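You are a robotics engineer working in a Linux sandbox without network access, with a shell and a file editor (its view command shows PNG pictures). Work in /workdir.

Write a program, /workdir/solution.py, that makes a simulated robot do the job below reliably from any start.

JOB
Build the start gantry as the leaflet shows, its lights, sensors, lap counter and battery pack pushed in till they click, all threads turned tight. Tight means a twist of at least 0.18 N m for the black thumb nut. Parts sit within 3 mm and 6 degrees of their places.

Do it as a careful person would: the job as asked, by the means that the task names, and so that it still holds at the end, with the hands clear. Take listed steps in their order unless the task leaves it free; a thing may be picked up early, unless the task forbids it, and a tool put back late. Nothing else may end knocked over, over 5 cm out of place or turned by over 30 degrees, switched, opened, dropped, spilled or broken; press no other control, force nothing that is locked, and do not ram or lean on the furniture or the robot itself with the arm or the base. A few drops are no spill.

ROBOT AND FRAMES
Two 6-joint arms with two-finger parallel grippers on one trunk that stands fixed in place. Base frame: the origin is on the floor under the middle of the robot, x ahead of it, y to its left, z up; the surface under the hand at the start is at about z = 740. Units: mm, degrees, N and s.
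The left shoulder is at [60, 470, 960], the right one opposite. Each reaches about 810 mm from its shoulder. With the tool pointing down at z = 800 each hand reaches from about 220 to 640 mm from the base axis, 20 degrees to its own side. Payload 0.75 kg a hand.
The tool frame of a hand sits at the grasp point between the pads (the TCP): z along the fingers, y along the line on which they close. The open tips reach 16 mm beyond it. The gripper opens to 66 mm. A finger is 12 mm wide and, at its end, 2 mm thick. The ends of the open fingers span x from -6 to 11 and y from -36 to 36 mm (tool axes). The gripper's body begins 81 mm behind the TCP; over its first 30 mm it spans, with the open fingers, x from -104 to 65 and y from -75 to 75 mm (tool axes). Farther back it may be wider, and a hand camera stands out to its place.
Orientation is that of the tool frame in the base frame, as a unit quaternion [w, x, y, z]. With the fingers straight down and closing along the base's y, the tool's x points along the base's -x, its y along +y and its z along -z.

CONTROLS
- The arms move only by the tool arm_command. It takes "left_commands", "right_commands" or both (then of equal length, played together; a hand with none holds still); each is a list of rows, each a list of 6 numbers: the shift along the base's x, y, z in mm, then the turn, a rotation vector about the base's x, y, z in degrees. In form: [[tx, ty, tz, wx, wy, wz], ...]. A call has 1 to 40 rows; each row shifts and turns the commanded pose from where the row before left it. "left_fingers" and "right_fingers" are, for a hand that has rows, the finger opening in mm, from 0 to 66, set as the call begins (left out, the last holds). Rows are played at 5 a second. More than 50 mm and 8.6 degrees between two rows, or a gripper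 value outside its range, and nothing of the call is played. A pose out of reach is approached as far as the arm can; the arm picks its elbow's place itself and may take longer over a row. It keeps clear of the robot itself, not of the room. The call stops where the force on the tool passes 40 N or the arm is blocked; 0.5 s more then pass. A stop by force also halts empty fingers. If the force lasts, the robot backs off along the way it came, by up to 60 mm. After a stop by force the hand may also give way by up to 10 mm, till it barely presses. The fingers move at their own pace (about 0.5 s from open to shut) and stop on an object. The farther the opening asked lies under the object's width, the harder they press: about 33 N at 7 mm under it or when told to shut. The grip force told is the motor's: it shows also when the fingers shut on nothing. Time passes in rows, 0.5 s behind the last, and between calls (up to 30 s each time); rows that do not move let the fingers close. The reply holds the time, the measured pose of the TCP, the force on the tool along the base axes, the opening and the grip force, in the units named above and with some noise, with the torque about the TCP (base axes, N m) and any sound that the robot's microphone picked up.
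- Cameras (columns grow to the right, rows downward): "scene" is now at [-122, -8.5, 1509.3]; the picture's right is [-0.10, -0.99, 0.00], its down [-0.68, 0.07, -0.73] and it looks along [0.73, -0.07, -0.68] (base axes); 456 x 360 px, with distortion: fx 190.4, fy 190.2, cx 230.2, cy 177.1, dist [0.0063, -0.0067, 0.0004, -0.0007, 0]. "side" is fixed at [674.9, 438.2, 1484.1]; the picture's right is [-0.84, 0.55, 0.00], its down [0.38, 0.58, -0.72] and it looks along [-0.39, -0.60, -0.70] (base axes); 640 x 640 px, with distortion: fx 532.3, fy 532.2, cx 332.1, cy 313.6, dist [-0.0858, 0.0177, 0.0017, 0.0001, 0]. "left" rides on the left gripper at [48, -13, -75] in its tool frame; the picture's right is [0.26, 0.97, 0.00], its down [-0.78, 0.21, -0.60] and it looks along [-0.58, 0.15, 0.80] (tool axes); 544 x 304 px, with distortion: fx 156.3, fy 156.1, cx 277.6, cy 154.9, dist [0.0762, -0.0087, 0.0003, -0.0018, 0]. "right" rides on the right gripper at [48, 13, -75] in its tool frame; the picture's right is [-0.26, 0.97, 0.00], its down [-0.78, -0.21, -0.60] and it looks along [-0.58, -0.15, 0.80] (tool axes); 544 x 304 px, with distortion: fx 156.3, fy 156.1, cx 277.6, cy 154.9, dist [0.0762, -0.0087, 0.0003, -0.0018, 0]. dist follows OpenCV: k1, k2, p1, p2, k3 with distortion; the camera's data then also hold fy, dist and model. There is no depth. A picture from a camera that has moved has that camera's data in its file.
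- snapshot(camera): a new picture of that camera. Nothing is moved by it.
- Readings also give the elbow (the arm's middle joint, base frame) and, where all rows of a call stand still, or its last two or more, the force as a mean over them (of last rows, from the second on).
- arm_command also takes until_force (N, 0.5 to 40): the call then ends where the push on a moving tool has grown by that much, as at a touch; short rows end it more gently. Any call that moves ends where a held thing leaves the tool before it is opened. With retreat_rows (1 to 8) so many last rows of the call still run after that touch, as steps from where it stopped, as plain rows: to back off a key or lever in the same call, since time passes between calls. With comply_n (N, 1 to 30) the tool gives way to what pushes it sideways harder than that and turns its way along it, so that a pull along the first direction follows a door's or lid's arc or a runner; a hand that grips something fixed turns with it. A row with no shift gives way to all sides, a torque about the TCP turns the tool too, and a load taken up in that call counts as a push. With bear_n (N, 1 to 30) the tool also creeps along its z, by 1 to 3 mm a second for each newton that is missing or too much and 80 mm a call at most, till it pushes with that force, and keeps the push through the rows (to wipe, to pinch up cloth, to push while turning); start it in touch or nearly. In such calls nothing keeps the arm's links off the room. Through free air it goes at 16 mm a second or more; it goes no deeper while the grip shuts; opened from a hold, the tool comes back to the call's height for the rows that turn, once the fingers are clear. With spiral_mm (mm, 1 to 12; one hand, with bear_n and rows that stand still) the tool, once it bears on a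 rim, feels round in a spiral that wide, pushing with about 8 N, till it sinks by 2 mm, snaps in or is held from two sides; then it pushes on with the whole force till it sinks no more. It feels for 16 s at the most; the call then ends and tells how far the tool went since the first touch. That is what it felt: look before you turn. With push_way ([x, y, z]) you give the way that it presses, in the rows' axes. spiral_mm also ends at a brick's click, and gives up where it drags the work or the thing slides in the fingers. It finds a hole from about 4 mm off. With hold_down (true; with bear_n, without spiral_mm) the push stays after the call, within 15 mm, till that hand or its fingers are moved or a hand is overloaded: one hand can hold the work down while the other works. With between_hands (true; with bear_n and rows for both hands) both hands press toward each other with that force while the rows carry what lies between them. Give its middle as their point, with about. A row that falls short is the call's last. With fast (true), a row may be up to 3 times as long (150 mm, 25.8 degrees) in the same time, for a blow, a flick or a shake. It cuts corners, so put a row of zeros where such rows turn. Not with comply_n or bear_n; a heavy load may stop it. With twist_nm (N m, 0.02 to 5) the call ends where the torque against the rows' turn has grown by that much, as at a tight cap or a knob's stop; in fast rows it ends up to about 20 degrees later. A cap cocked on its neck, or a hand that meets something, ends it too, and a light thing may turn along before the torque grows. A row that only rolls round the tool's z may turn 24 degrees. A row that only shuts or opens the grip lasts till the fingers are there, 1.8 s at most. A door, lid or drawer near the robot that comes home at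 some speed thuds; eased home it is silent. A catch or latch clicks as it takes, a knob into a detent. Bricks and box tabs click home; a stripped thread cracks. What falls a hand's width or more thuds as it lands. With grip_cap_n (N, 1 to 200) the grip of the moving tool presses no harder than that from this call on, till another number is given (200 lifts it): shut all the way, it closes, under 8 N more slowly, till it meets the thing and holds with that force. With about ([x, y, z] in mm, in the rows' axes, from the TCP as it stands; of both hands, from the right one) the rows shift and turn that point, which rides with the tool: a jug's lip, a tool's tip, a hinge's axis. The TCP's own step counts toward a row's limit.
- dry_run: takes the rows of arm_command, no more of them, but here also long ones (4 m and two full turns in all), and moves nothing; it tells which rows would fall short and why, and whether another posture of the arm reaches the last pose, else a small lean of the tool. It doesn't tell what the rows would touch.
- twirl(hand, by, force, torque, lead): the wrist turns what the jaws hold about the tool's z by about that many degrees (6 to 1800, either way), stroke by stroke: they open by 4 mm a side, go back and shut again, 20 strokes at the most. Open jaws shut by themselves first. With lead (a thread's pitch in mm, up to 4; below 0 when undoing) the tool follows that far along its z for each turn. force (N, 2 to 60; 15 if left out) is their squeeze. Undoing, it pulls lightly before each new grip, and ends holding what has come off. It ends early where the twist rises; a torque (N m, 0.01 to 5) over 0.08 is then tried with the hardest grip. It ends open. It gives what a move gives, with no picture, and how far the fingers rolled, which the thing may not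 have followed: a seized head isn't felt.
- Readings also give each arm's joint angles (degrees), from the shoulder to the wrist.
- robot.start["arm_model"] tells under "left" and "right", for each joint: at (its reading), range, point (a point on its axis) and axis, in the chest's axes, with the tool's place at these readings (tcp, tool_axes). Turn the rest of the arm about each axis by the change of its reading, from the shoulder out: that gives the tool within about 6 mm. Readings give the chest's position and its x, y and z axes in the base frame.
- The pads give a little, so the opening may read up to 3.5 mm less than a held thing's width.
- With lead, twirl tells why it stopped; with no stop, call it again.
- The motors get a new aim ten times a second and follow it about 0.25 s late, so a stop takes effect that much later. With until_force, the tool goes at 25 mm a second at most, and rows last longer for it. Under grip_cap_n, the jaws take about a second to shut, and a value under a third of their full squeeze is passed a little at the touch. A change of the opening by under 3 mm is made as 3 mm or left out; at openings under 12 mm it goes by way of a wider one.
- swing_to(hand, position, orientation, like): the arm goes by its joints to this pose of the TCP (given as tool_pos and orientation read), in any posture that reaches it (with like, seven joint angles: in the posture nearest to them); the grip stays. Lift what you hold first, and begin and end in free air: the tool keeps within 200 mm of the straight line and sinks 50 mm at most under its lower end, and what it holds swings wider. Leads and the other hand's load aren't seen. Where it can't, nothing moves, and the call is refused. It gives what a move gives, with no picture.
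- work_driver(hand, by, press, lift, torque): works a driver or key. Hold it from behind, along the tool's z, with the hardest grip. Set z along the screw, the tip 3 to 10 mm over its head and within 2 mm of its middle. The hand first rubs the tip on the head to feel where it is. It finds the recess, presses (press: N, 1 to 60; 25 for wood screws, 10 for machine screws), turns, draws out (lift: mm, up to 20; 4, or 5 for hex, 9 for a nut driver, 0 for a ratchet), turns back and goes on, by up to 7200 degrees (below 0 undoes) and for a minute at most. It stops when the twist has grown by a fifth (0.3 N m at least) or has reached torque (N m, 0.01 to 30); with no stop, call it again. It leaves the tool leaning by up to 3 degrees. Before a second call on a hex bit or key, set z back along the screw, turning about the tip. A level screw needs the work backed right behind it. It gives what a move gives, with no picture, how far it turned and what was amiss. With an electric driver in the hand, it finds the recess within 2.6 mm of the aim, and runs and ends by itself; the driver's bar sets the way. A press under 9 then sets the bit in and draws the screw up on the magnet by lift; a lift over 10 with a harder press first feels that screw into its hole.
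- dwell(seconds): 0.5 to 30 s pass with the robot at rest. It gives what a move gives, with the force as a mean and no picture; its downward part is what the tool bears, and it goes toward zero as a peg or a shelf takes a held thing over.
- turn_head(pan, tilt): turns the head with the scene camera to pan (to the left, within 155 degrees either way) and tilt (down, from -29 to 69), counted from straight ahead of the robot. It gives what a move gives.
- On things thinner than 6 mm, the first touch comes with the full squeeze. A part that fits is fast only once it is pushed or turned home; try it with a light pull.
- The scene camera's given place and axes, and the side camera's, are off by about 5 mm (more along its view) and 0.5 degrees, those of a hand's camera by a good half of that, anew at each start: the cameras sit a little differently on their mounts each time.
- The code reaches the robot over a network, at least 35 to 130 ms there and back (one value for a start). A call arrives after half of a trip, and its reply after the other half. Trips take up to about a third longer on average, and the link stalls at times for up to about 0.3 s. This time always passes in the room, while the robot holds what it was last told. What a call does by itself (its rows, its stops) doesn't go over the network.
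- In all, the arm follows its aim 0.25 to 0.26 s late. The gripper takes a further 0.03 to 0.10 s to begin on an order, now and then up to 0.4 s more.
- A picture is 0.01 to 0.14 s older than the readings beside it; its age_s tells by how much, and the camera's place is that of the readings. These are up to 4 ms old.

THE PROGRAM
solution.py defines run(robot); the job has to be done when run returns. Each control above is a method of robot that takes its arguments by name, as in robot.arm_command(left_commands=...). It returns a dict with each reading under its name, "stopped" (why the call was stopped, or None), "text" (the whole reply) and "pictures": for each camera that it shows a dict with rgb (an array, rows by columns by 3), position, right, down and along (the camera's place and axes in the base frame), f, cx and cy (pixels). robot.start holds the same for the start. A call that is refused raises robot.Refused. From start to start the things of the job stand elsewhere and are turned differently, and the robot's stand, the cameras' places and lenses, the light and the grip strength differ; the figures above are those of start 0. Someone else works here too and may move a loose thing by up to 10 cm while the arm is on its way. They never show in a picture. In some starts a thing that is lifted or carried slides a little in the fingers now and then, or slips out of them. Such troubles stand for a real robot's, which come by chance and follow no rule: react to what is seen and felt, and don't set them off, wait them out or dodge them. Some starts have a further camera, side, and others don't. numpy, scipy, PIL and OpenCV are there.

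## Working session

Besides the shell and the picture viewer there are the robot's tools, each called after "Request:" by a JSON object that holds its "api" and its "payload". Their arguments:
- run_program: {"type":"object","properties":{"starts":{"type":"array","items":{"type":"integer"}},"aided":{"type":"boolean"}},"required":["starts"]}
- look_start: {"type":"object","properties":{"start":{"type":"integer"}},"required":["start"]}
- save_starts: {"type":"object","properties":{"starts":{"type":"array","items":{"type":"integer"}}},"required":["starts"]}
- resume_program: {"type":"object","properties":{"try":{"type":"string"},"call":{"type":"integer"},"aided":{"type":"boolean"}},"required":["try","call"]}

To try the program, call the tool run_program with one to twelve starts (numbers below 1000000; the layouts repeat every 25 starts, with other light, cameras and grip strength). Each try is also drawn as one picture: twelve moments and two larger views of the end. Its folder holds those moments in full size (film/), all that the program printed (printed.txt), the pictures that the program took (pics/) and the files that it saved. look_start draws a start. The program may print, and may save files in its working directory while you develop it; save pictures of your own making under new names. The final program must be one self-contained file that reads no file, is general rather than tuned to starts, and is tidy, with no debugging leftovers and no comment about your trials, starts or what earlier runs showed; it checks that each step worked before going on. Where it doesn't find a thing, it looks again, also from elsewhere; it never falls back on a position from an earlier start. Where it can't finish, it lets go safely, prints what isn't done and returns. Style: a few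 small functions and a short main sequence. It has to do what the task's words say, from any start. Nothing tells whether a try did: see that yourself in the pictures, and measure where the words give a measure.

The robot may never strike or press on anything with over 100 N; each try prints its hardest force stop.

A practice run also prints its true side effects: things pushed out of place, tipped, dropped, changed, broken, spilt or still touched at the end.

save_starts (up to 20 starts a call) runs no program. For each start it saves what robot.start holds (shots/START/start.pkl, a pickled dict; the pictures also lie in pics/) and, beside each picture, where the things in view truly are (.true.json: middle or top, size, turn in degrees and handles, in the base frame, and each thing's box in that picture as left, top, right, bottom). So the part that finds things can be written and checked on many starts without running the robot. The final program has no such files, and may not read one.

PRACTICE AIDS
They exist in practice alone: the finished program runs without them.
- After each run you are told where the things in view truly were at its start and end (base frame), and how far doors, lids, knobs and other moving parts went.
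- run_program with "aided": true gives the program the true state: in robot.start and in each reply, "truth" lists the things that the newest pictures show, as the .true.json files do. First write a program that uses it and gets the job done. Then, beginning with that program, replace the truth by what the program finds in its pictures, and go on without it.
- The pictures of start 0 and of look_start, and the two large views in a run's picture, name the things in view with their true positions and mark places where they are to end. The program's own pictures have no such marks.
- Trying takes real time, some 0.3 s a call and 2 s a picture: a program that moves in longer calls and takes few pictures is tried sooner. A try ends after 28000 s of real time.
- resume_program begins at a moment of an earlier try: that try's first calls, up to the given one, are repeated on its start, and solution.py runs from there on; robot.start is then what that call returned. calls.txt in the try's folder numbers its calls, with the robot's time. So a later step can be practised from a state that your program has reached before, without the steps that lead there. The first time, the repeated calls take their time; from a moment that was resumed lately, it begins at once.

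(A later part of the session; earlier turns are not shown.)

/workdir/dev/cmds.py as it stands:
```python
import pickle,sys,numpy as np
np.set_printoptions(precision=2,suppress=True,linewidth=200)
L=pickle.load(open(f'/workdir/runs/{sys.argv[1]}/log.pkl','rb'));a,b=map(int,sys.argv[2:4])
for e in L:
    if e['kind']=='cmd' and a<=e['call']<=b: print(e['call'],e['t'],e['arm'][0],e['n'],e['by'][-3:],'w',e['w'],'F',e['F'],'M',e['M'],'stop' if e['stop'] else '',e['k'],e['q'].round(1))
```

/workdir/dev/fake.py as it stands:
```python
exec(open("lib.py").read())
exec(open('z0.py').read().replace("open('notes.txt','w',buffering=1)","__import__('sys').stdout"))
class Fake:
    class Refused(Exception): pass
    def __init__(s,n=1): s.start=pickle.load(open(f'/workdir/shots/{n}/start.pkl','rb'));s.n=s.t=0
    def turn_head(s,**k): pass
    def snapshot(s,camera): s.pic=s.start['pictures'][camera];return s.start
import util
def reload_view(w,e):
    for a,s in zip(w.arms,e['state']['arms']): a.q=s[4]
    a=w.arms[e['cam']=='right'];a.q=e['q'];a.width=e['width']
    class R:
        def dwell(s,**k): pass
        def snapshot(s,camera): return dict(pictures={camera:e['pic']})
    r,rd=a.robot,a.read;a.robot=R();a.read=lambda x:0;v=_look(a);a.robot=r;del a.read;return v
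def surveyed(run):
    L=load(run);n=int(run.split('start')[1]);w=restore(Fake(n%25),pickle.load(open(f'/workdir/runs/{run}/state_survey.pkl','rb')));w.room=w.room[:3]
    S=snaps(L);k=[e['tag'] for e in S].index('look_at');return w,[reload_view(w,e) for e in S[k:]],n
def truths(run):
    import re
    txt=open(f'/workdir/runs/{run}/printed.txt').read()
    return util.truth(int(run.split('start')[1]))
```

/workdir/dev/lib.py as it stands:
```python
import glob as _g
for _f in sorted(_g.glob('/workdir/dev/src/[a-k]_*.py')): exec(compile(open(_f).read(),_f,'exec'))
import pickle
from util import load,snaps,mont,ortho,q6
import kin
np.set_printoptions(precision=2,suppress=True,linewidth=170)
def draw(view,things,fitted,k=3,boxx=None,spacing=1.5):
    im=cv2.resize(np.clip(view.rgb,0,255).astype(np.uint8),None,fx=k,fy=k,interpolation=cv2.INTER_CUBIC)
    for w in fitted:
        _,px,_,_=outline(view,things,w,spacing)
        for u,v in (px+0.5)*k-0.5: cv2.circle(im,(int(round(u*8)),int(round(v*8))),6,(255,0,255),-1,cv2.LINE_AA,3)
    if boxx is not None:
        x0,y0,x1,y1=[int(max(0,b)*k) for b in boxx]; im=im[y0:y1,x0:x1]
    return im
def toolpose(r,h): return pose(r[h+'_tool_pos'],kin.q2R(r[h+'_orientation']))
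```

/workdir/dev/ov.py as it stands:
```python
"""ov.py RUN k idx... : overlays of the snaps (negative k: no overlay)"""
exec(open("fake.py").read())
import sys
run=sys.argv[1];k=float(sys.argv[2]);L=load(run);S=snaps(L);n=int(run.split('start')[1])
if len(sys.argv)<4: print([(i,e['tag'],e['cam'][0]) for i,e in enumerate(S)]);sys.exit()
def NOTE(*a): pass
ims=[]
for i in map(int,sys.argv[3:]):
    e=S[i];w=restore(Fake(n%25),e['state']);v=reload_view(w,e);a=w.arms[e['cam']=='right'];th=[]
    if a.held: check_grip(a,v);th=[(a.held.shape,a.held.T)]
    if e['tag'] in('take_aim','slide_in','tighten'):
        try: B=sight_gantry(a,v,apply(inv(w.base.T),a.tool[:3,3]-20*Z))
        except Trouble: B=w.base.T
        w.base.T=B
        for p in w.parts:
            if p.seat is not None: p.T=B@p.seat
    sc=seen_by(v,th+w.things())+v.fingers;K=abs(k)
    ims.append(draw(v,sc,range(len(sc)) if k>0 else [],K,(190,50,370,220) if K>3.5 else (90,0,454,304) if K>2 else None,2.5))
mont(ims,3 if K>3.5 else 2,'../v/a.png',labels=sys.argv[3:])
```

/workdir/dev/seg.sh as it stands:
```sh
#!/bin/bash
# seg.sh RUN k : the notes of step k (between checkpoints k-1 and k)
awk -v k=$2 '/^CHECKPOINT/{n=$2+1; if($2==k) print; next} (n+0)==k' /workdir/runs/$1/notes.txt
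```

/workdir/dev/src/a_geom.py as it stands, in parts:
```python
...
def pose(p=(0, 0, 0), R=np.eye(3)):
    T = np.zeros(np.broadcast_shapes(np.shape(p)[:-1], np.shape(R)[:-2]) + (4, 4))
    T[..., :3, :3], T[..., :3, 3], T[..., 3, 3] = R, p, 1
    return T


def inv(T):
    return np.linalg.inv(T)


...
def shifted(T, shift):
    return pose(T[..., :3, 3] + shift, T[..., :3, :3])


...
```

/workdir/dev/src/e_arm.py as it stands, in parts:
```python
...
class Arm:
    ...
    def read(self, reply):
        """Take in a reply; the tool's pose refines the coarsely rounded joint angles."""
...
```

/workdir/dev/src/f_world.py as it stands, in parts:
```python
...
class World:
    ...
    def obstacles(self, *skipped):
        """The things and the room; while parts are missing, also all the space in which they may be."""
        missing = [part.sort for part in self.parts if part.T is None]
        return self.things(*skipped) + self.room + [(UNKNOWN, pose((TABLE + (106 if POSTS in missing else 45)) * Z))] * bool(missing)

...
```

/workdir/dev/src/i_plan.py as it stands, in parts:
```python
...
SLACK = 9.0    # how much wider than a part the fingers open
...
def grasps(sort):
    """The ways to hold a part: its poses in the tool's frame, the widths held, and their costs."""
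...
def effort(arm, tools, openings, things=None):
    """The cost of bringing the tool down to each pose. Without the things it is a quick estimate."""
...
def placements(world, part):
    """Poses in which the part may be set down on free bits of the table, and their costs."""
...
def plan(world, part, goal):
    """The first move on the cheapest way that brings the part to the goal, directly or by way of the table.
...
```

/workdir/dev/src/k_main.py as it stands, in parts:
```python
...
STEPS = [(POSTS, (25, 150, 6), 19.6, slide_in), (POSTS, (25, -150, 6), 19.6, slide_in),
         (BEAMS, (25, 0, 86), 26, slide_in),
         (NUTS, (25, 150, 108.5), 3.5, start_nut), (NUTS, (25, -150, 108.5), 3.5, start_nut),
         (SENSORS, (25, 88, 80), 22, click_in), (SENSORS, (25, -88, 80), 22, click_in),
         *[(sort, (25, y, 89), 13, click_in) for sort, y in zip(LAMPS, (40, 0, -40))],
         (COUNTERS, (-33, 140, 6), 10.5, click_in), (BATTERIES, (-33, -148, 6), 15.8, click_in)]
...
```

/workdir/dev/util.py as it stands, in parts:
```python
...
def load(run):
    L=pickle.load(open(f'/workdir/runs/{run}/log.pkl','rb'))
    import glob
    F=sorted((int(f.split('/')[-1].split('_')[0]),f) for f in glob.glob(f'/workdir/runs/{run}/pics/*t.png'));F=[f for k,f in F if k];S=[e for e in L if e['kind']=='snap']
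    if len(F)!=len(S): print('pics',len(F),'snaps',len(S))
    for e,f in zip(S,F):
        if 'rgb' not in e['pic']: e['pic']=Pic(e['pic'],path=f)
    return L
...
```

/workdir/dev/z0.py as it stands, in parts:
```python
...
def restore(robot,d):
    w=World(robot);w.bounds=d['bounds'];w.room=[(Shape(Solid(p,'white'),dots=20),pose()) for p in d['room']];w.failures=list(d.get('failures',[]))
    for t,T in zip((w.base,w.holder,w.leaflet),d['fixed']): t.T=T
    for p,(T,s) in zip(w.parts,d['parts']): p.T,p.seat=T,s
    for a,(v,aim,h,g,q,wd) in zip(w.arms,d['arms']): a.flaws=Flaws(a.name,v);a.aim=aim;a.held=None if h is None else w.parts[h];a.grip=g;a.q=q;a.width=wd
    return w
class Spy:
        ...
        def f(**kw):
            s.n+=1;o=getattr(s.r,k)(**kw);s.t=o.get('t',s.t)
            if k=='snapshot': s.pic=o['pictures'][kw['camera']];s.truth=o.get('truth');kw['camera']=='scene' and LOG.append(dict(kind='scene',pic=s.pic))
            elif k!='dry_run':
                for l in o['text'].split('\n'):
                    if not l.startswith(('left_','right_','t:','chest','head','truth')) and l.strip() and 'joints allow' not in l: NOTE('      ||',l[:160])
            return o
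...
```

Request:
{"api": "run_program", "payload": {"starts": [126,127,130,131,133,134,135,136,137,138], "aided": true}}

```text
start 126: the program ran to its end; ended at 3881 s after 1736 calls; force stops 1, the hardest at 40 N; side effects: none; picture: runs/023_start126/film.png
truly, at the start (base frame, mm): gantry beam middle [262.0, -22.0, 748.0], turned -85.0 degrees; gantry post middle [401.0, 189.0, 793.0], turned -120.0 degrees; gantry post middle [451.0, 249.0, 793.0], turned -108.0 degrees; black thumb nut middle [395.0, 322.0, 747.0], turned 41.0 degrees; black thumb nut middle [268.0, 300.0, 747.0], turned 126.0 degrees; lane sensor middle [378.0, -431.0, 750.0], turned -69.0 degrees; lane sensor middle [254.0, -433.0, 750.0], turned 68.0 degrees; red start light middle [429.0, -453.0, 752.0], turned 144.0 degrees; yellow start light middle [487.0, -337.0, 752.0], turned 139.0 degrees; green start light middle [267.0, -325.0, 752.0], turned 122.0 degrees; lap counter middle [428.0, -314.0, 769.0], turned -90.0 degrees; battery pack middle [269.0, -245.0, 749.0], turned -24.0 degrees; leaflet middle [626.0, -285.0, 873.0], turned -90.0 degrees; start line base middle [435.0, -65.0, 753.0], turned -90.0 degrees
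truly, at the end (base frame, mm): gantry beam middle [460.0, -64.0, 834.0], turned -90.0 degrees; gantry post middle [460.0, -215.0, 799.0], turned 0.0 degrees; gantry post middle [460.0, 85.0, 799.0], turned 89.0 degrees; black thumb nut middle [460.0, 85.0, 849.0], turned -145.0 degrees; black thumb nut middle [460.0, -215.0, 849.0], turned 116.0 degrees; lane sensor middle [460.0, -152.0, 839.0], turned -172.0 degrees; lane sensor middle [460.0, 24.0, 839.0], turned -149.0 degrees; red start light middle [460.0, -24.0, 851.0], turned -171.0 degrees; yellow start light middle [460.0, -64.0, 851.0], turned -161.0 degrees; green start light middle [460.0, -104.0, 851.0], turned -171.0 degrees; lap counter middle [428.0, -314.0, 769.0], turned -90.0 degrees; battery pack middle [269.0, -245.0, 749.0], turned -24.0 degrees; leaflet middle [626.0, -285.0, 873.0], turned -90.0 degrees
truly, parts that move: pedal bin lid turns from 0 (shut) to 94 (open) degrees: -0 at the start, -0 to -0 on the way, -0 at the end
** TROUBLE stopped in row 11 (right hand): the force on the tool passed its limit at 40 N  1425.3
** TROUBLE the lap counter is not where it was 1802.2
** TROUBLE the lap counter is not where it was 2115.3
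** TROUBLE the lap counter is not where it was 2433.9
** TROUBLE there is no free way 2691.0
** TROUBLE the lap counter is not where it was 3004.4
** TROUBLE there is no free way 3266.6
** TROUBLE the lap counter is not where it was 3600.7
** TROUBLE there is no free way 3870.9
** FAILED 10 there is no free way 3870.9

start 127: the program ran to its end; ended at 2096 s after 898 calls; force stops 0; side effects: none; picture: runs/023_start127/film.png
truly, at the start (base frame, mm): gantry beam middle [329.0, -67.0, 748.0], turned -89.0 degrees; gantry post middle [398.0, 145.0, 793.0], turned -77.0 degrees; gantry post middle [353.0, 245.0, 793.0], turned -63.0 degrees; black thumb nut middle [533.0, 174.0, 747.0], turned 93.0 degrees; black thumb nut middle [289.0, 262.0, 747.0], turned 53.0 degrees; lane sensor middle [473.0, -452.0, 750.0], turned 115.0 degrees; lane sensor middle [273.0, -334.0, 750.0], turned 171.0 degrees; red start light middle [235.0, -198.0, 752.0], turned 162.0 degrees; yellow start light middle [356.0, -477.0, 752.0], turned 158.0 degrees; green start light middle [405.0, -468.0, 752.0], turned -19.0 degrees; lap counter middle [283.0, -441.0, 763.0], turned 94.0 degrees; battery pack middle [250.0, -243.0, 749.0], turned -90.0 degrees; start line base middle [435.0, -65.0, 753.0], turned -90.0 degrees; leaflet middle [633.0, -178.0, 873.0], turned -91.0 degrees
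truly, at the end (base frame, mm): gantry beam middle [453.0, -67.0, 834.0], turned -92.0 degrees; gantry post middle [458.0, 82.0, 799.0], turned 88.0 degrees; gantry post middle [448.0, -217.0, 799.0], turned 88.0 degrees; black thumb nut middle [458.0, 82.0, 849.0], turned -177.0 degrees; black thumb nut middle [448.0, -217.0, 849.0], turned 152.0 degrees; lane sensor middle [456.0, 21.0, 839.0], turned -167.0 degrees; lane sensor middle [451.0, -155.0, 839.0], turned 162.0 degrees; red start light middle [454.0, -27.0, 851.0], turned 151.0 degrees; yellow start light middle [453.0, -67.0, 851.0], turned -154.0 degrees; green start light middle [452.0, -107.0, 851.0], turned -96.0 degrees; lap counter middle [400.0, 74.0, 770.0], turned -92.0 degrees; battery pack middle [390.0, -213.0, 770.0], turned 87.0 degrees
truly, parts that move: pedal bin lid turns from 0 (shut) to 94 (open) degrees: -0 at the start, -0 to -0 on the way, -0 at the end
** TROUBLE the green light is not where it was 1761.4

start 130: the program ran to its end; ended at 788 s after 376 calls; force stops 0; side effects: none; picture: runs/023_start130/film.png
truly, at the start (base frame, mm): gantry beam middle [312.0, -76.0, 748.0], turned -100.0 degrees; gantry post middle [316.0, 156.0, 793.0], turned -130.0 degrees; gantry post middle [354.0, 230.0, 793.0], turned -75.0 degrees; black thumb nut middle [525.0, 134.0, 747.0], turned -130.0 degrees; black thumb nut middle [415.0, 163.0, 747.0], turned 131.0 degrees; lane sensor middle [235.0, -300.0, 750.0], turned -163.0 degrees; lane sensor middle [344.0, -439.0, 749.0], turned -123.0 degrees; red start light middle [401.0, -430.0, 752.0], turned -73.0 degrees; yellow start light middle [446.0, -443.0, 752.0], turned -118.0 degrees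; green start light middle [273.0, -341.0, 752.0], turned 160.0 degrees; lap counter middle [428.0, -314.0, 769.0], turned -90.0 degrees; battery pack middle [369.0, -492.0, 749.0], turned 81.0 degrees; start line base middle [435.0, -65.0, 753.0], turned -90.0 degrees; leaflet middle [626.0, -289.0, 873.0], turned -88.0 degrees
truly, at the end (base frame, mm): gantry beam middle [460.0, -65.0, 834.0], turned -90.0 degrees; gantry post middle [460.0, 85.0, 799.0], turned 178.0 degrees; gantry post middle [460.0, -215.0, 799.0], turned 90.0 degrees; black thumb nut middle [525.0, 134.0, 747.0], turned -130.0 degrees; black thumb nut middle [460.0, 85.0, 849.0], turned -149.0 degrees; lane sensor middle [235.0, -300.0, 750.0], turned -163.0 degrees; lane sensor middle [344.0, -439.0, 749.0], turned -123.0 degrees; red start light middle [401.0, -430.0, 752.0], turned -73.0 degrees; yellow start light middle [446.0, -443.0, 752.0], turned -118.0 degrees; green start light middle [273.0, -341.0, 752.0], turned 160.0 degrees; lap counter middle [428.0, -314.0, 769.0], turned -90.0 degrees; battery pack middle [369.0, -492.0, 749.0], turned 81.0 degrees; leaflet middle [626.0, -289.0, 873.0], turned -88.0 degrees
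** TROUBLE there is no way to bring the thumb nut to its place 777.6
** TROUBLE there is no way to bring the thumb nut to its place 777.6
** TROUBLE there is no way to bring the thumb nut to its place 777.6
** TROUBLE there is no way to bring the thumb nut to its place 777.6
** TROUBLE there is no way to bring the thumb nut to its place 777.6
** TROUBLE there is no way to bring the thumb nut to its place 777.6
** TROUBLE there is no way to bring the thumb nut to its place 777.6
** TROUBLE there is no way to bring the thumb nut to its place 777.6
** FAILED 4 there is no way to bring the thumb nut to its place 777.6

start 131: the program ran to its end; ended at 891 s after 458 calls; force stops 0; side effects: none; picture: runs/023_start131/film.png
truly, at the start (base frame, mm): gantry beam middle [321.0, -87.0, 748.0], turned -98.0 degrees; gantry post middle [540.0, 123.0, 793.0], turned -57.0 degrees; gantry post middle [421.0, 258.0, 793.0], turned -80.0 degrees; black thumb nut middle [373.0, 190.0, 747.0], turned -92.0 degrees; black thumb nut middle [335.0, 281.0, 747.0], turned 11.0 degrees; lane sensor middle [269.0, -317.0, 750.0], turned -46.0 degrees; lane sensor middle [237.0, -120.0, 750.0], turned 61.0 degrees; red start light middle [276.0, -470.0, 752.0], turned 44.0 degrees; yellow start light middle [252.0, -230.0, 752.0], turned 162.0 degrees; green start light middle [470.0, -274.0, 752.0], turned 60.0 degrees; lap counter middle [489.0, -375.0, 749.0], turned -119.0 degrees; battery pack middle [241.0, -435.0, 749.0], turned 117.0 degrees; start line base middle [435.0, -65.0, 753.0], turned -90.0 degrees; leaflet middle [634.0, -246.0, 873.0], turned -91.0 degrees
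truly, at the end (base frame, mm): gantry beam middle [458.0, -62.0, 834.0], turned -89.0 degrees; gantry post middle [460.0, -213.0, 799.0], turned 1.0 degrees; gantry post middle [455.0, 87.0, 799.0], turned -91.0 degrees; black thumb nut middle [373.0, 190.0, 747.0], turned -92.0 degrees; black thumb nut middle [455.0, 87.0, 849.0], turned -140.0 degrees; lane sensor middle [269.0, -317.0, 750.0], turned -46.0 degrees; lane sensor middle [237.0, -120.0, 750.0], turned 61.0 degrees; red start light middle [276.0, -470.0, 752.0], turned 44.0 degrees; yellow start light middle [252.0, -230.0, 752.0], turned 162.0 degrees; green start light middle [470.0, -274.0, 752.0], turned 60.0 degrees; lap counter middle [489.0, -375.0, 749.0], turned -119.0 degrees; battery pack middle [241.0, -435.0, 749.0], turned 117.0 degrees
truly, parts that move: pedal bin lid turns from 0 (shut) to 94 (open) degrees: -0 at the start, -0 to -0 on the way, -0 at the end
** TROUBLE there is no way to bring the thumb nut to its place 880.6
** TROUBLE there is no way to bring the thumb nut to its place 880.6
** TROUBLE there is no way to bring the thumb nut to its place 880.6
** TROUBLE there is no way to bring the thumb nut to its place 880.6
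** TROUBLE there is no way to bring the thumb nut to its place 880.6
** TROUBLE there is no way to bring the thumb nut to its place 880.6
** TROUBLE there is no way to bring the thumb nut to its place 880.6
** TROUBLE there is no way to bring the thumb nut to its place 880.6
** FAILED 4 there is no way to bring the thumb nut to its place 880.6

start 133: the program ran to its end; ended at 903 s after 455 calls; force stops 0; side effects: none; picture: runs/023_start133/film.png
truly, at the start (base frame, mm): gantry beam middle [309.0, -34.0, 748.0], turned -86.0 degrees; gantry post middle [381.0, 64.0, 793.0], turned -113.0 degrees; gantry post middle [447.0, 156.0, 793.0], turned -99.0 degrees; black thumb nut middle [541.0, 187.0, 747.0], turned -43.0 degrees; black thumb nut middle [361.0, 170.0, 747.0], turned 143.0 degrees; lane sensor middle [415.0, -518.0, 750.0], turned -11.0 degrees; lane sensor middle [300.0, -246.0, 750.0], turned 156.0 degrees; red start light middle [471.0, -447.0, 752.0], turned -122.0 degrees; yellow start light middle [419.0, -441.0, 752.0], turned 141.0 degrees; green start light middle [298.0, -366.0, 752.0], turned -164.0 degrees; lap counter middle [523.0, -390.0, 751.0], turned -62.0 degrees; battery pack middle [527.0, -268.0, 749.0], turned 155.0 degrees; start line base middle [485.0, -65.0, 753.0], turned -90.0 degrees; leaflet middle [674.0, -274.0, 873.0], turned -92.0 degrees
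truly, at the end (base frame, mm): gantry beam middle [512.0, -67.0, 834.0], turned -90.0 degrees; gantry post middle [511.0, -217.0, 799.0], turned -91.0 degrees; gantry post middle [514.0, 83.0, 799.0], turned -2.0 degrees; black thumb nut middle [541.0, 187.0, 747.0], turned -43.0 degrees; black thumb nut middle [514.0, 83.0, 849.0], turned -175.0 degrees; lane sensor middle [415.0, -518.0, 750.0], turned -11.0 degrees; lane sensor middle [300.0, -246.0, 750.0], turned 156.0 degrees; red start light middle [471.0, -447.0, 752.0], turned -122.0 degrees; yellow start light middle [419.0, -441.0, 752.0], turned 141.0 degrees; green start light middle [298.0, -366.0, 752.0], turned -164.0 degrees; lap counter middle [523.0, -390.0, 751.0], turned -62.0 degrees; battery pack middle [527.0, -270.0, 749.0], turned 156.0 degrees
** not home 6.38 387.0
** not home 6.77 393.7
** not home 6.97 400.1
** not home 6.41 406.2
** TROUBLE the beam does not go home 408.1
** TROUBLE there is no way to bring the thumb nut to its place 891.5
** TROUBLE there is no way to bring the thumb nut to its place 891.5
** TROUBLE there is no way to bring the thumb nut to its place 891.5
** TROUBLE there is no way to bring the thumb nut to its place 891.5
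** TROUBLE there is no way to bring the thumb nut to its place 891.5
** TROUBLE there is no way to bring the thumb nut to its place 891.5
** TROUBLE there is no way to bring the thumb nut to its place 891.5
** TROUBLE there is no way to bring the thumb nut to its place 891.5
** FAILED 4 there is no way to bring the thumb nut to its place 891.5

start 134: the program ran to its end; ended at 608 s after 337 calls; force stops 0; side effects: none; picture: runs/023_start134/film.png
truly, at the start (base frame, mm): gantry beam middle [299.0, -25.0, 748.0], turned 107.0 degrees; gantry post middle [536.0, 128.0, 793.0], turned -111.0 degrees; gantry post middle [523.0, 224.0, 793.0], turned -64.0 degrees; black thumb nut middle [405.0, 276.0, 747.0], turned 62.0 degrees; black thumb nut middle [448.0, 206.0, 747.0], turned -87.0 degrees; lane sensor middle [329.0, -240.0, 750.0], turned -177.0 degrees; lane sensor middle [455.0, -399.0, 754.0], turned -41.0 degrees; red start light middle [373.0, -445.0, 752.0], turned -178.0 degrees; yellow start light middle [298.0, -446.0, 752.0], turned 178.0 degrees; green start light middle [353.0, -478.0, 752.0], turned -83.0 degrees; lap counter middle [243.0, -265.0, 749.0], turned 91.0 degrees; battery pack middle [475.0, -327.0, 751.0], turned -33.0 degrees; start line base middle [435.0, -65.0, 753.0], turned -90.0 degrees; leaflet middle [622.0, -338.0, 873.0], turned -90.0 degrees
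truly, at the end (base frame, mm): gantry beam middle [460.0, -65.0, 834.0], turned -90.0 degrees; gantry post middle [460.0, -215.0, 799.0], turned 0.0 degrees; gantry post middle [460.0, 85.0, 799.0], turned 0.0 degrees; black thumb nut middle [460.0, 85.0, 855.0], turned 85.0 degrees; black thumb nut middle [448.0, 206.0, 747.0], turned -87.0 degrees; lane sensor middle [329.0, -240.0, 750.0], turned -177.0 degrees; lane sensor middle [455.0, -399.0, 754.0], turned -41.0 degrees; red start light middle [373.0, -445.0, 752.0], turned -178.0 degrees; yellow start light middle [298.0, -446.0, 752.0], turned 178.0 degrees; green start light middle [353.0, -478.0, 752.0], turned -83.0 degrees; lap counter middle [243.0, -265.0, 749.0], turned 91.0 degrees; battery pack middle [475.0, -327.0, 751.0], turned -33.0 degrees; leaflet middle [622.0, -338.0, 873.0], turned -90.0 degrees
truly, parts that move: pedal bin lid turns from 0 (shut) to 94 (open) degrees: -0 at the start, -0 to -0 on the way, -0 at the end
** TROUBLE the fingers miss the thumb nut 500.7
** TROUBLE the fingers miss the thumb nut 515.4
** TROUBLE the fingers miss the thumb nut 530.0
** TROUBLE the fingers miss the thumb nut 544.4
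** TROUBLE the fingers miss the thumb nut 558.8
** TROUBLE the fingers miss the thumb nut 573.0
** TROUBLE the fingers miss the thumb nut 587.8
** TROUBLE the fingers miss the thumb nut 602.0
** FAILED 3 the fingers miss the thumb nut 602.0

start 135: the program ran to its end; ended at 872 s after 381 calls; force stops 0; side effects: none; picture: runs/023_start135/film.png
truly, at the start (base frame, mm): gantry beam middle [267.0, -69.0, 748.0], turned -78.0 degrees; gantry post middle [526.0, 142.0, 793.0], turned -131.0 degrees; gantry post middle [330.0, 219.0, 793.0], turned -84.0 degrees; black thumb nut middle [300.0, 133.0, 747.0], turned 50.0 degrees; black thumb nut middle [620.0, 195.0, 747.0], turned 46.0 degrees; lane sensor middle [483.0, -405.0, 750.0], turned -21.0 degrees; lane sensor middle [399.0, -449.0, 750.0], turned 64.0 degrees; red start light middle [270.0, -449.0, 752.0], turned 163.0 degrees; yellow start light middle [350.0, -485.0, 752.0], turned -165.0 degrees; green start light middle [243.0, -315.0, 752.0], turned -160.0 degrees; lap counter middle [481.0, -331.0, 751.0], turned 151.0 degrees; battery pack middle [476.0, -482.0, 749.0], turned 93.0 degrees; start line base middle [435.0, -65.0, 753.0], turned -90.0 degrees; leaflet middle [626.0, -285.0, 873.0], turned -90.0 degrees
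truly, at the end (base frame, mm): gantry beam middle [460.0, -65.0, 834.0], turned -90.0 degrees; gantry post middle [460.0, -215.0, 799.0], turned 0.0 degrees; gantry post middle [460.0, 85.0, 799.0], turned 179.0 degrees; black thumb nut middle [460.0, 85.0, 849.0], turned 99.0 degrees; black thumb nut middle [620.0, 195.0, 747.0], turned 46.0 degrees; lane sensor middle [483.0, -405.0, 750.0], turned -21.0 degrees; lane sensor middle [399.0, -449.0, 750.0], turned 64.0 degrees; red start light middle [270.0, -449.0, 752.0], turned 163.0 degrees; yellow start light middle [350.0, -485.0, 752.0], turned -165.0 degrees; green start light middle [243.0, -315.0, 752.0], turned -160.0 degrees; lap counter middle [481.0, -331.0, 751.0], turned 151.0 degrees; battery pack middle [476.0, -482.0, 749.0], turned 93.0 degrees; leaflet middle [626.0, -285.0, 873.0], turned -90.0 degrees
** TROUBLE the thumb nut is not where it was 835.6
** TROUBLE there is no way to bring the thumb nut to its place 853.8
** TROUBLE there is no way to bring the thumb nut to its place 857.7
** TROUBLE there is no way to bring the thumb nut to its place 860.8
** TROUBLE there is no way to bring the thumb nut to its place 863.7
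** TROUBLE there is no way to bring the thumb nut to its place 863.7
** TROUBLE there is no way to bring the thumb nut to its place 863.7
** TROUBLE there is no way to bring the thumb nut to its place 863.7
** FAILED 4 there is no way to bring the thumb nut to its place 863.7

start 136: the program ran to its end; ended at 769 s after 386 calls; force stops 0; side effects: none; picture: runs/023_start136/film.png
truly, at the start (base frame, mm): gantry beam middle [291.0, -157.0, 748.0], turned -108.0 degrees; gantry post middle [318.0, 93.0, 793.0], turned -117.0 degrees; gantry post middle [321.0, 194.0, 793.0], turned -57.0 degrees; black thumb nut middle [267.0, 176.0, 747.0], turned -117.0 degrees; black thumb nut middle [451.0, 185.0, 747.0], turned 147.0 degrees; lane sensor middle [572.0, -78.0, 750.0], turned -91.0 degrees; lane sensor middle [496.0, -432.0, 750.0], turned 74.0 degrees; red start light middle [316.0, -471.0, 752.0], turned 72.0 degrees; yellow start light middle [255.0, -381.0, 752.0], turned 80.0 degrees; green start light middle [344.0, -518.0, 752.0], turned -54.0 degrees; lap counter middle [485.0, -334.0, 751.0], turned -164.0 degrees; battery pack middle [426.0, -515.0, 749.0], turned -39.0 degrees; start line base middle [435.0, -115.0, 753.0], turned -90.0 degrees; leaflet middle [637.0, -334.0, 873.0], turned -89.0 degrees
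truly, at the end (base frame, mm): gantry beam middle [460.0, -114.0, 834.0], turned -90.0 degrees; gantry post middle [460.0, -265.0, 799.0], turned 90.0 degrees; gantry post middle [460.0, 35.0, 799.0], turned 88.0 degrees; black thumb nut middle [267.0, 176.0, 747.0], turned -117.0 degrees; black thumb nut middle [460.0, 35.0, 849.0], turned 141.0 degrees; lane sensor middle [572.0, -78.0, 750.0], turned -91.0 degrees; lane sensor middle [496.0, -432.0, 750.0], turned 74.0 degrees; red start light middle [316.0, -471.0, 752.0], turned 72.0 degrees; yellow start light middle [255.0, -381.0, 752.0], turned 80.0 degrees; green start light middle [344.0, -518.0, 752.0], turned -54.0 degrees; lap counter middle [485.0, -334.0, 751.0], turned -164.0 degrees; battery pack middle [426.0, -515.0, 749.0], turned -39.0 degrees; leaflet middle [637.0, -334.0, 873.0], turned -89.0 degrees
truly, parts that move: pedal bin lid turns from 0 (shut) to 94 (open) degrees: -0 at the start, -0 to -0 on the way, -0 at the end
** TROUBLE the fingers miss the thumb nut 689.1
** TROUBLE there is no way to bring the thumb nut to its place 759.0
** TROUBLE there is no way to bring the thumb nut to its place 759.0
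** TROUBLE there is no way to bring the thumb nut to its place 759.0
** TROUBLE there is no way to bring the thumb nut to its place 759.0
** TROUBLE there is no way to bring the thumb nut to its place 759.0
** TROUBLE there is no way to bring the thumb nut to its place 759.0
** TROUBLE there is no way to bring the thumb nut to its place 759.0
** TROUBLE there is no way to bring the thumb nut to its place 759.0
** FAILED 4 there is no way to bring the thumb nut to its place 759.0

start 137: the program ran to its end; ended at 2154 s after 935 calls; force stops 0; side effects: none; picture: runs/023_start137/film.png
truly, at the start (base frame, mm): gantry beam middle [319.0, -95.0, 748.0], turned -99.0 degrees; gantry post middle [333.0, 189.0, 793.0], turned -75.0 degrees; gantry post middle [484.0, 201.0, 793.0], turned -82.0 degrees; black thumb nut middle [395.0, 221.0, 747.0], turned -108.0 degrees; black thumb nut middle [445.0, 273.0, 747.0], turned -27.0 degrees; lane sensor middle [291.0, 107.0, 750.0], turned 164.0 degrees; lane sensor middle [385.0, -489.0, 750.0], turned -137.0 degrees; red start light middle [269.0, -411.0, 752.0], turned 157.0 degrees; yellow start light middle [439.0, -479.0, 752.0], turned 87.0 degrees; green start light middle [277.0, -308.0, 752.0], turned 73.0 degrees; lap counter middle [405.0, -336.0, 766.0], turned -90.0 degrees; battery pack middle [486.0, -309.0, 749.0], turned 33.0 degrees; start line base middle [435.0, -65.0, 753.0], turned -90.0 degrees; leaflet middle [626.0, -285.0, 873.0], turned -90.0 degrees
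truly, at the end (base frame, mm): gantry beam middle [458.0, -66.0, 834.0], turned -91.0 degrees; gantry post middle [460.0, 84.0, 799.0], turned 89.0 degrees; gantry post middle [456.0, -216.0, 799.0], turned 178.0 degrees; black thumb nut middle [460.0, 84.0, 849.0], turned -90.0 degrees; black thumb nut middle [456.0, -216.0, 849.0], turned -109.0 degrees; lane sensor middle [459.0, 22.0, 839.0], turned 159.0 degrees; lane sensor middle [457.0, -154.0, 839.0], turned -156.0 degrees; red start light middle [458.0, -25.0, 851.0], turned -121.0 degrees; yellow start light middle [458.0, -65.0, 851.0], turned -157.0 degrees; green start light middle [457.0, -105.0, 851.0], turned -169.0 degrees; lap counter middle [405.0, -336.0, 766.0], turned -90.0 degrees; battery pack middle [486.0, -309.0, 749.0], turned 33.0 degrees; leaflet middle [626.0, -285.0, 873.0], turned -90.0 degrees
truly, parts that move: pedal bin lid turns from 0 (shut) to 94 (open) degrees: -0 at the start, -0 to -0 on the way, -0 at the end
** TROUBLE the thumb nut is not where it was 1051.9
** TROUBLE the lap counter is not where it was 1793.3
** TROUBLE the lap counter is not where it was 1829.2
** TROUBLE the lap counter is not where it was 1958.4
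** TROUBLE the lap counter is not where it was 1997.5
** TROUBLE the lap counter is not where it was 2035.9
** TROUBLE the lap counter is not where it was 2073.6
** TROUBLE the lap counter is not where it was 2111.9
** TROUBLE the lap counter is not where it was 2150.6
** FAILED 10 the lap counter is not where it was 2150.6

start 138: the program ran to its end; ended at 1654 s after 728 calls; force stops 0; side effects: none; picture: runs/023_start138/film.png
truly, at the start (base frame, mm): gantry beam middle [268.0, -1.0, 748.0], turned 93.0 degrees; gantry post middle [373.0, 149.0, 793.0], turned -89.0 degrees; gantry post middle [531.0, 275.0, 793.0], turned -54.0 degrees; black thumb nut middle [357.0, 231.0, 747.0], turned 26.0 degrees; black thumb nut middle [489.0, 172.0, 747.0], turned -120.0 degrees; lane sensor middle [481.0, -376.0, 750.0], turned 32.0 degrees; lane sensor middle [496.0, -297.0, 750.0], turned 29.0 degrees; red start light middle [464.0, -449.0, 752.0], turned -17.0 degrees; yellow start light middle [388.0, -449.0, 752.0], turned -33.0 degrees; green start light middle [409.0, -292.0, 766.0], turned -106.0 degrees; lap counter middle [249.0, -418.0, 749.0], turned 84.0 degrees; battery pack middle [262.0, -224.0, 749.0], turned -4.0 degrees; leaflet middle [632.0, -293.0, 873.0], turned -91.0 degrees; start line base middle [435.0, -65.0, 753.0], turned -90.0 degrees
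truly, at the end (base frame, mm): gantry beam middle [460.0, -65.0, 834.0], turned -90.0 degrees; gantry post middle [459.0, -215.0, 799.0], turned -91.0 degrees; gantry post middle [460.0, 85.0, 799.0], turned -91.0 degrees; black thumb nut middle [459.0, -215.0, 849.0], turned -18.0 degrees; black thumb nut middle [460.0, 85.0, 849.0], turned 46.0 degrees; lane sensor middle [460.0, -153.0, 839.0], turned 169.0 degrees; lane sensor middle [460.0, 23.0, 839.0], turned -169.0 degrees; red start light middle [460.0, -25.0, 851.0], turned -167.0 degrees; yellow start light middle [460.0, -65.0, 851.0], turned -169.0 degrees; green start light middle [459.0, -105.0, 851.0], turned 11.0 degrees; lap counter middle [402.0, 75.0, 770.0], turned -90.0 degrees; battery pack middle [401.0, -212.0, 771.0], turned 90.0 degrees; leaflet middle [632.0, -293.0, 873.0], turned -91.0 degrees
truly, parts that move: pedal bin lid turns from 0 (shut) to 94 (open) degrees: -0 at the start, -0 to -0 on the way, -0 at the end
** TROUBLE the battery pack is not where it was 1572.9
```

```bash
cd /workdir/dev; awk 'NR%8==1' mem.log | head -20; for r in 130 131 133 135 136; do ./seg.sh 023_start$r 5 | grep -E "^plan|^pick|found" | head -4 | cut -c1-150; done; ./seg.sh 023_start134 4 | grep -vE "then" | head -36 | cut -c1-140
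```

```text
bash: line 190: setsid: command not found
plan thumb nut inf left 26 None
plan thumb nut inf left 26 None
plan thumb nut inf left 26 None
plan thumb nut inf left 26 None
plan thumb nut inf left 26 None
plan thumb nut inf left 26 None
plan thumb nut inf left 26 None
plan thumb nut inf left 26 None
plan thumb nut inf left 26 None
plan thumb nut inf left 26 None
plan thumb nut inf left 26 None
plan thumb nut inf left 26 None
plan thumb nut 6.24 left 26 [291.0, -1.0, 740.0]
pick thumb nut left lean 30.01 0.79 -0.07 [-0.3, 0.3, 0.3, 0.0, 0.0, 0.1]
  found thumb nut [(1.16, 616, 203, 749)]
plan thumb nut inf left 26 None
plan thumb nut inf left 26 None
plan thumb nut inf left 26 None
plan thumb nut inf left 26 None
plan thumb nut inf left 26 None
plan thumb nut 0.99 left 26 None
 # 47 call 227 t 440.10
pick thumb nut left lean 14.67 0.88 0.91 [-0.3, 0.0, -1.0, 0.2, -0.2, 1.0]
    settle [-2.0, -2.0, -1.1, -0.0, 0.1, -0.3]
    settle [0.2, -1.5, -0.2, -0.2, 0.1, 0.2]
  miss [1.5, -0.5, 0.4, -0.2, -0.3, -0.1]
  width 24.70 26
plan thumb nut 0.16 left 25.70 None
 # 48 call 236 t 461.00
  grip [0.83, 0.74] [-0.3, 0.2, -0.2, 0.0, -2.1, -0.1]
  gantry 0.92 [-1.8, 1.3, 0.5, 0.0, -0.8, 0.0]
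  aim [2.6, 2.7, 27.7] 28.10 [1.9, 2.2, -0.1] [-4.6, 3.8, 0.4]
    settle [-2.3, -3.1, -1.1, -0.2, -0.1, -0.0]
    settle [-0.2, -1.3, -0.3, -0.1, 0.1, -0.0]
 # 49 call 240 t 467.30
  grip [0.83, 0.69] [0.1, -0.0, -0.2, 0.0, -0.9, -0.1]
  gantry 0.91 [-0.3, 0.0, 0.6, -0.0, -0.8, 0.1]
  aim [0.2, 1.6, 7.4] 7.50 [0.9, 0.5, -0.0] [-0.7, 0.2, 2.3]
    settle [0.4, -1.2, 2.5, -0.1, -0.4, -0.1]
    settle [-0.2, 0.8, 0.4, -0.1, 0.2, 0.1]
  probe [0.6, -0.7, 2.0, -0.0, -0.3, -0.0] [0.6, -0.3, 5.7]
 # 50 call 245 t 475.40
  grip [0.77, 0.7] [-0.1, -0.0, 0.2, -0.0, -2.9, -0.0]
  gantry 0.94 [0.3, 0.1, 0.6, 0.0, -0.8, 0.0]
  aim [0.6, -0.3, -1.1] -0.77 [2.0, 1.5, -0.2] [1.8, -1.0, 5.0]
  first stroke 14
  turned -0.02 24.60 [-7.5, 5.4, 0.3] [1.4, -0.3, 3.2, -0.4, -0.3, -0.4]
tighten left 0.00 38
 # 51 call 254 t 493.00
  gantry 0.90 [0.8, 0.3, 0.5, -0.1, -0.6, -0.1]
  left 0.88 [-0.3, 0.2, 1.4, 0.6, 0.0, -0.1]
 # 52 call 256 t 494.60
  gantry 0.90 [0.0, -0.3, 0.6, -0.1, -0.6, 0.0]
    settle [-4.4, -0.2, -13.9, 1.1, 0.9, 0.1]
** TROUBLE the fingers miss the thumb nut
tighten left 0.00 38
```

```bash
cd /workdir/dev; python cmds.py 023_start134 246 268 | cut -c1-200; python ov.py 023_start134 3 52 54
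```

```text
246 479.7 l 15 ['spin', 'follow', 'play'] w 24.6 F [-7.5  5.4  0.3] M [-0.26 -0.14  0.09]  {'twist_nm': 0.11} [37.6 59.8 31.9 15.2 98.5 60. ]
247 480.8 l 2 ['let_go', 'relax', 'play'] w 24.4 F [ 5.9 -5.2 -0.7] M [ 0.09  0.17 -0.02]  {} [37.6 60.  31.1 15.1 99.1 60. ]
248 482.4 l 4 ['leave', 'let_go', 'fingers'] w 34.5 F [ 2.1 -2.5 -0.5] M [-0.05  0.02 -0.03]  {'left_fingers': 34.4} [37.5 60.  31.  15.1 99.2 59.9]
249 484.3 l 6 ['glide', 'follow', 'play'] w 34.5 F [10.2 -8.8 -2.2] M [-0.09 -0.02  0.04]  {} [ 37.4  63.1  20.7  15.4 107.1  62.2]
250 485.8 l 1 ['install', 'tighten', 'fingers'] w 37.4 F [10.6 -8.6 -1.6] M [-0.05  0.05  0.01]  {'left_fingers': 37.0} [ 37.4  63.3  20.4  15.2 107.3  62.2]
251 490.2 l 18 ['travel', 'follow', 'play'] w 37.4 F [ 12.7 -12.5   4.3] M [ 0.07  0.11 -0.02]  {} [ 44.   44.9  34.1  -3.3 104.1 156.1]
252 492.0 l 6 ['travel', 'follow', 'play'] w 37.4 F [ 1.3 -1.   2.8] M [0.08 0.14 0.02]  {} [ 44.   47.9  47.7  -3.5  87.4 156.4]
257 497.6 l 9 ['tighten', 'settle', 'play'] w 37.6 F [ 5.  -6.2 17. ] M [-0.11  0.36 -0.02]  {} [ 44.1  47.7  50.2  -3.7  83.1 156.2]
258 499.1 l 4 ['install', 'tighten', 'fingers'] w 0.0 F [ 3.2 -5.3 18.2] M [0.   0.18 0.02]  {'left_fingers': 0.0} [ 45.3  47.4  50.6  -3.3  82.6 156.3]
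259 500.7 l 3 ['install', 'tighten', 'fingers'] w 36.5 F [-0.6 -4.  14.9] M [ 0.04 -0.06  0.03]  {'left_fingers': 37.0} [ 45.9  47.3  50.9  -3.3  82.3 156.3]
260 502.1 l 3 ['persist', 'back_off', 'fingers'] w 41.9 F [-1.7 -5.3 15.6] M [ 0.11 -0.07  0.01]  {'left_fingers': 42.5} [ 46.   47.5  50.5  -3.2  82.8 156.4]
261 504.2 l 8 ['glide', 'follow', 'play'] w 42.5 F [ 0.8 -0.5 -5.2] M [-0.08 -0.18  0.02]  {} [ 45.7  46.9  44.1  -3.   90.2 155.8]
262 505.4 l 1 ['install', 'tighten', 'fingers'] w 36.5 F [ 5.8 -5.5 -2. ] M [0.09 0.14 0.01]  {'left_fingers': 37.0} [ 45.7  46.7  44.1  -3.   90.  155.8]
263 507.0 l 4 ['travel', 'follow', 'play'] w 36.5 F [-1.4  0.8  2. ] M [-0.01  0.07  0.  ]  {} [ 44.1  48.4  46.7  -3.5  87.7 156.1]
268 512.4 l 9 ['tighten', 'settle', 'play'] w 36.5 F [-5.4  5.5 15.2] M [-0.3   0.11 -0.04]  {} [ 43.9  48.   49.5  -3.6  83.7 155.9]
```

View /workdir/v/a.png

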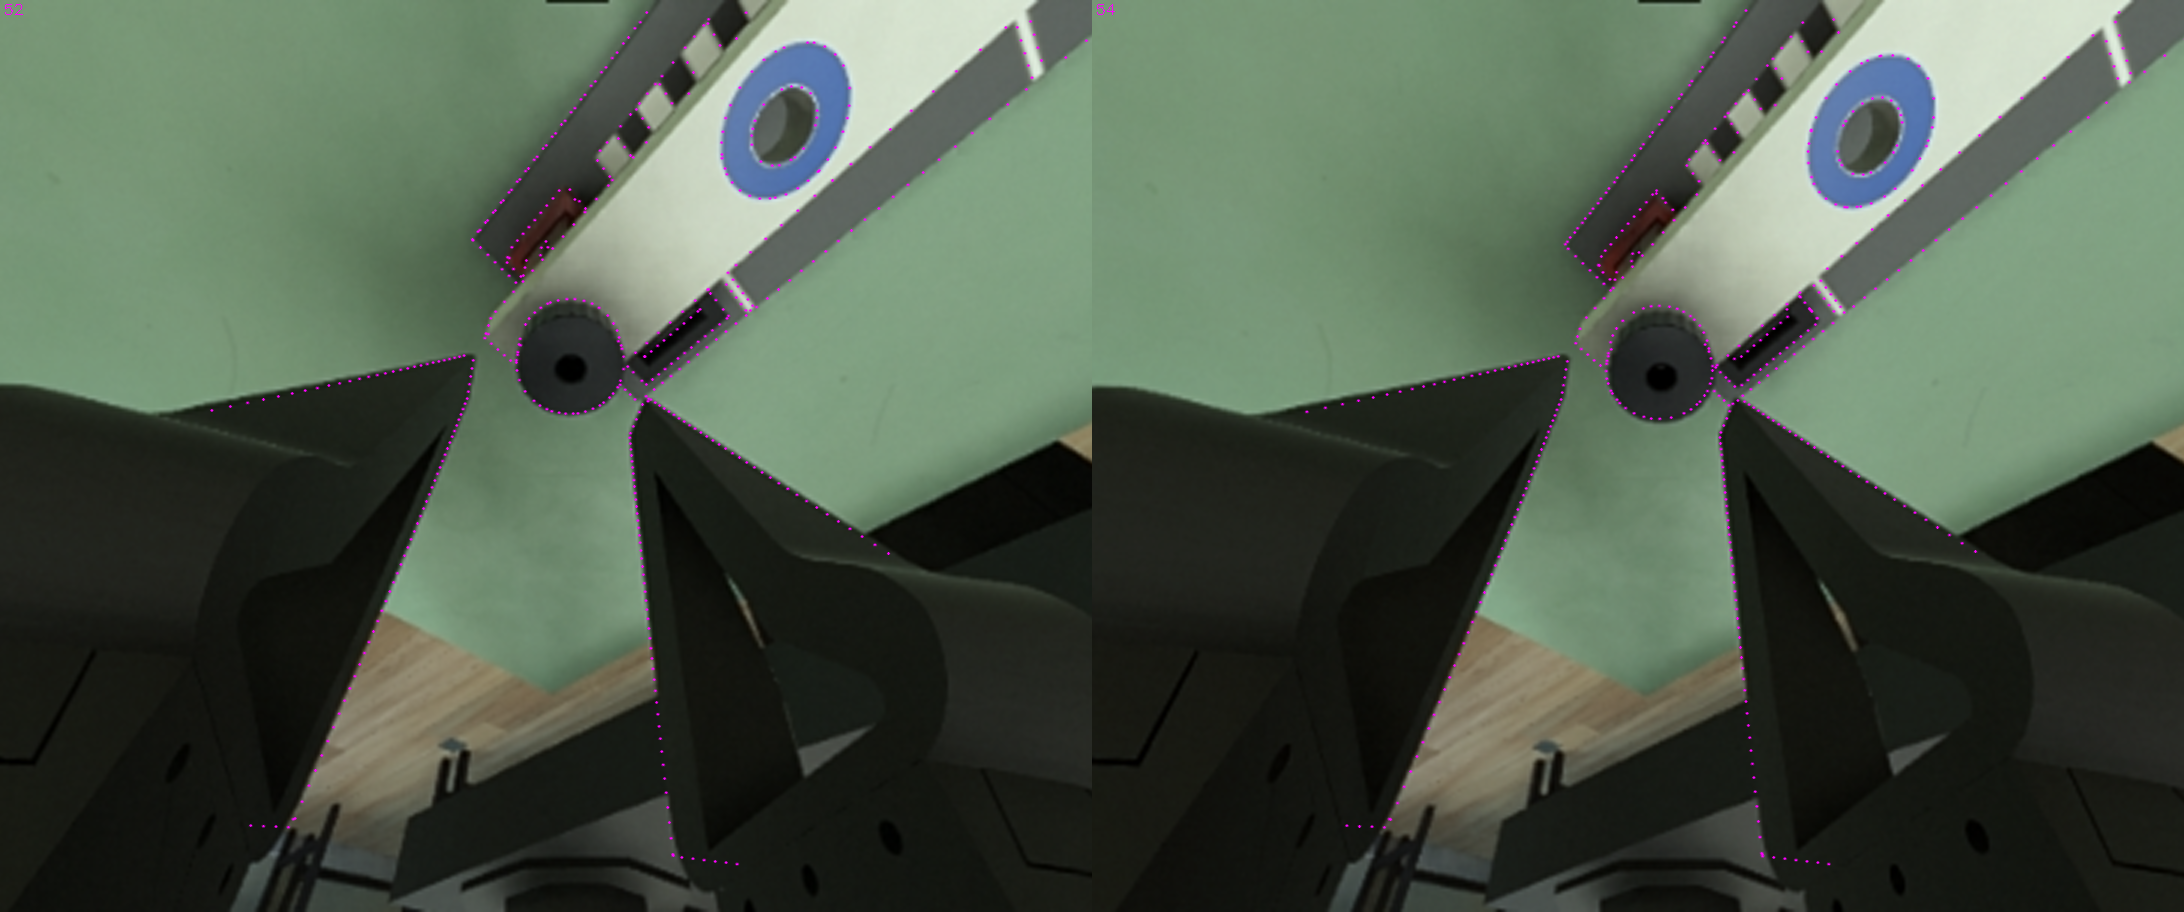

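```bash
cd /workdir/dev; cat > t44.py <<'E'
exec(open("fake.py").read())
import sys
run,k,step=sys.argv[1],sys.argv[2],int(sys.argv[3])
w=restore(Fake(int(run.split('start')[1])%25),pickle.load(open(f'/workdir/runs/{run}/state_{k}.pkl','rb')))
sort,place,*_=STEPS[step];part=[p for p in w.parts if p.sort is sort and p.seat is None][0];goal=shifted(w.base.T@pose(place),2*Z)
grips,widths,wear=grasps(sort);things=w.obstacles(part)
def rate(T,things=None):
    tools=(T@sort.spins)[:,None]@inv(grips)
    return np.array([effort(arm,tools,widths+SLACK,things).min(0)+wear/2 for arm in w.arms])
print(part.T.round(2),len(grips));f,l=rate(part.T,things),rate(goal,things)
print('first',f.min(1),np.isfinite(f).sum(1),'last',l.min(1),np.isfinite(l).sum(1))
poses,fees=placements(w,part);st=np.array([rate(T).min(1) for T in poses]);print(np.c_[poses[:,:3,3],poses[:,2,2],fees,st][:20].round(1))
print(plan(w,part,goal)[0])
E
python t44.py 023_start130 4 4
```

```text
[[ -0.59  -0.81   0.   527.01]
 [ -0.81   0.59   0.   128.7 ]
 [ -0.    -0.    -1.   756.54]
 [  0.     0.     0.     1.  ]] 144
first [0.96  inf] [26  0] last [ inf 0.15] [ 0 66]
[[ 296.     1.   740.     1.     3.     1.4    1.4]
 [ 320.     1.   740.     1.     3.     1.4    1.4]
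 [ 296.   109.   740.     1.     3.     1.4    1.8]
 [ 296.  -107.   740.     1.     3.     1.7    1.4]
 [ 332.   241.   740.     1.     3.     1.4    inf]
 [ 452.   265.   740.     1.     3.     1.4    inf]
 [ 296.  -203.   740.     1.     3.     5.6    1.4]
 [ 272.  -515.   740.     1.     3.     inf    1.4]
 [ 512.  -323.   740.     1.     3.4    inf    1.4]
 [ 296.     1.   754.5   -1.     3.     1.9    1.9]
 [ 320.     1.   754.5   -1.     3.     1.9    2. ]
 [ 296.   109.   754.5   -1.     3.     1.9    2.8]
 [ 296.  -107.   754.5   -1.     3.     2.7    1.9]
 [ 332.   241.   754.5   -1.     3.     1.9    inf]
 [ 452.   265.   754.5   -1.     3.     1.9    inf]
 [ 296.  -203.   754.5   -1.     3.    10.     1.9]
 [ 272.  -515.   754.5   -1.     3.     inf    2.1]
 [ 512.  -323.   754.5   -1.     3.6    inf    1.9]]
inf
```

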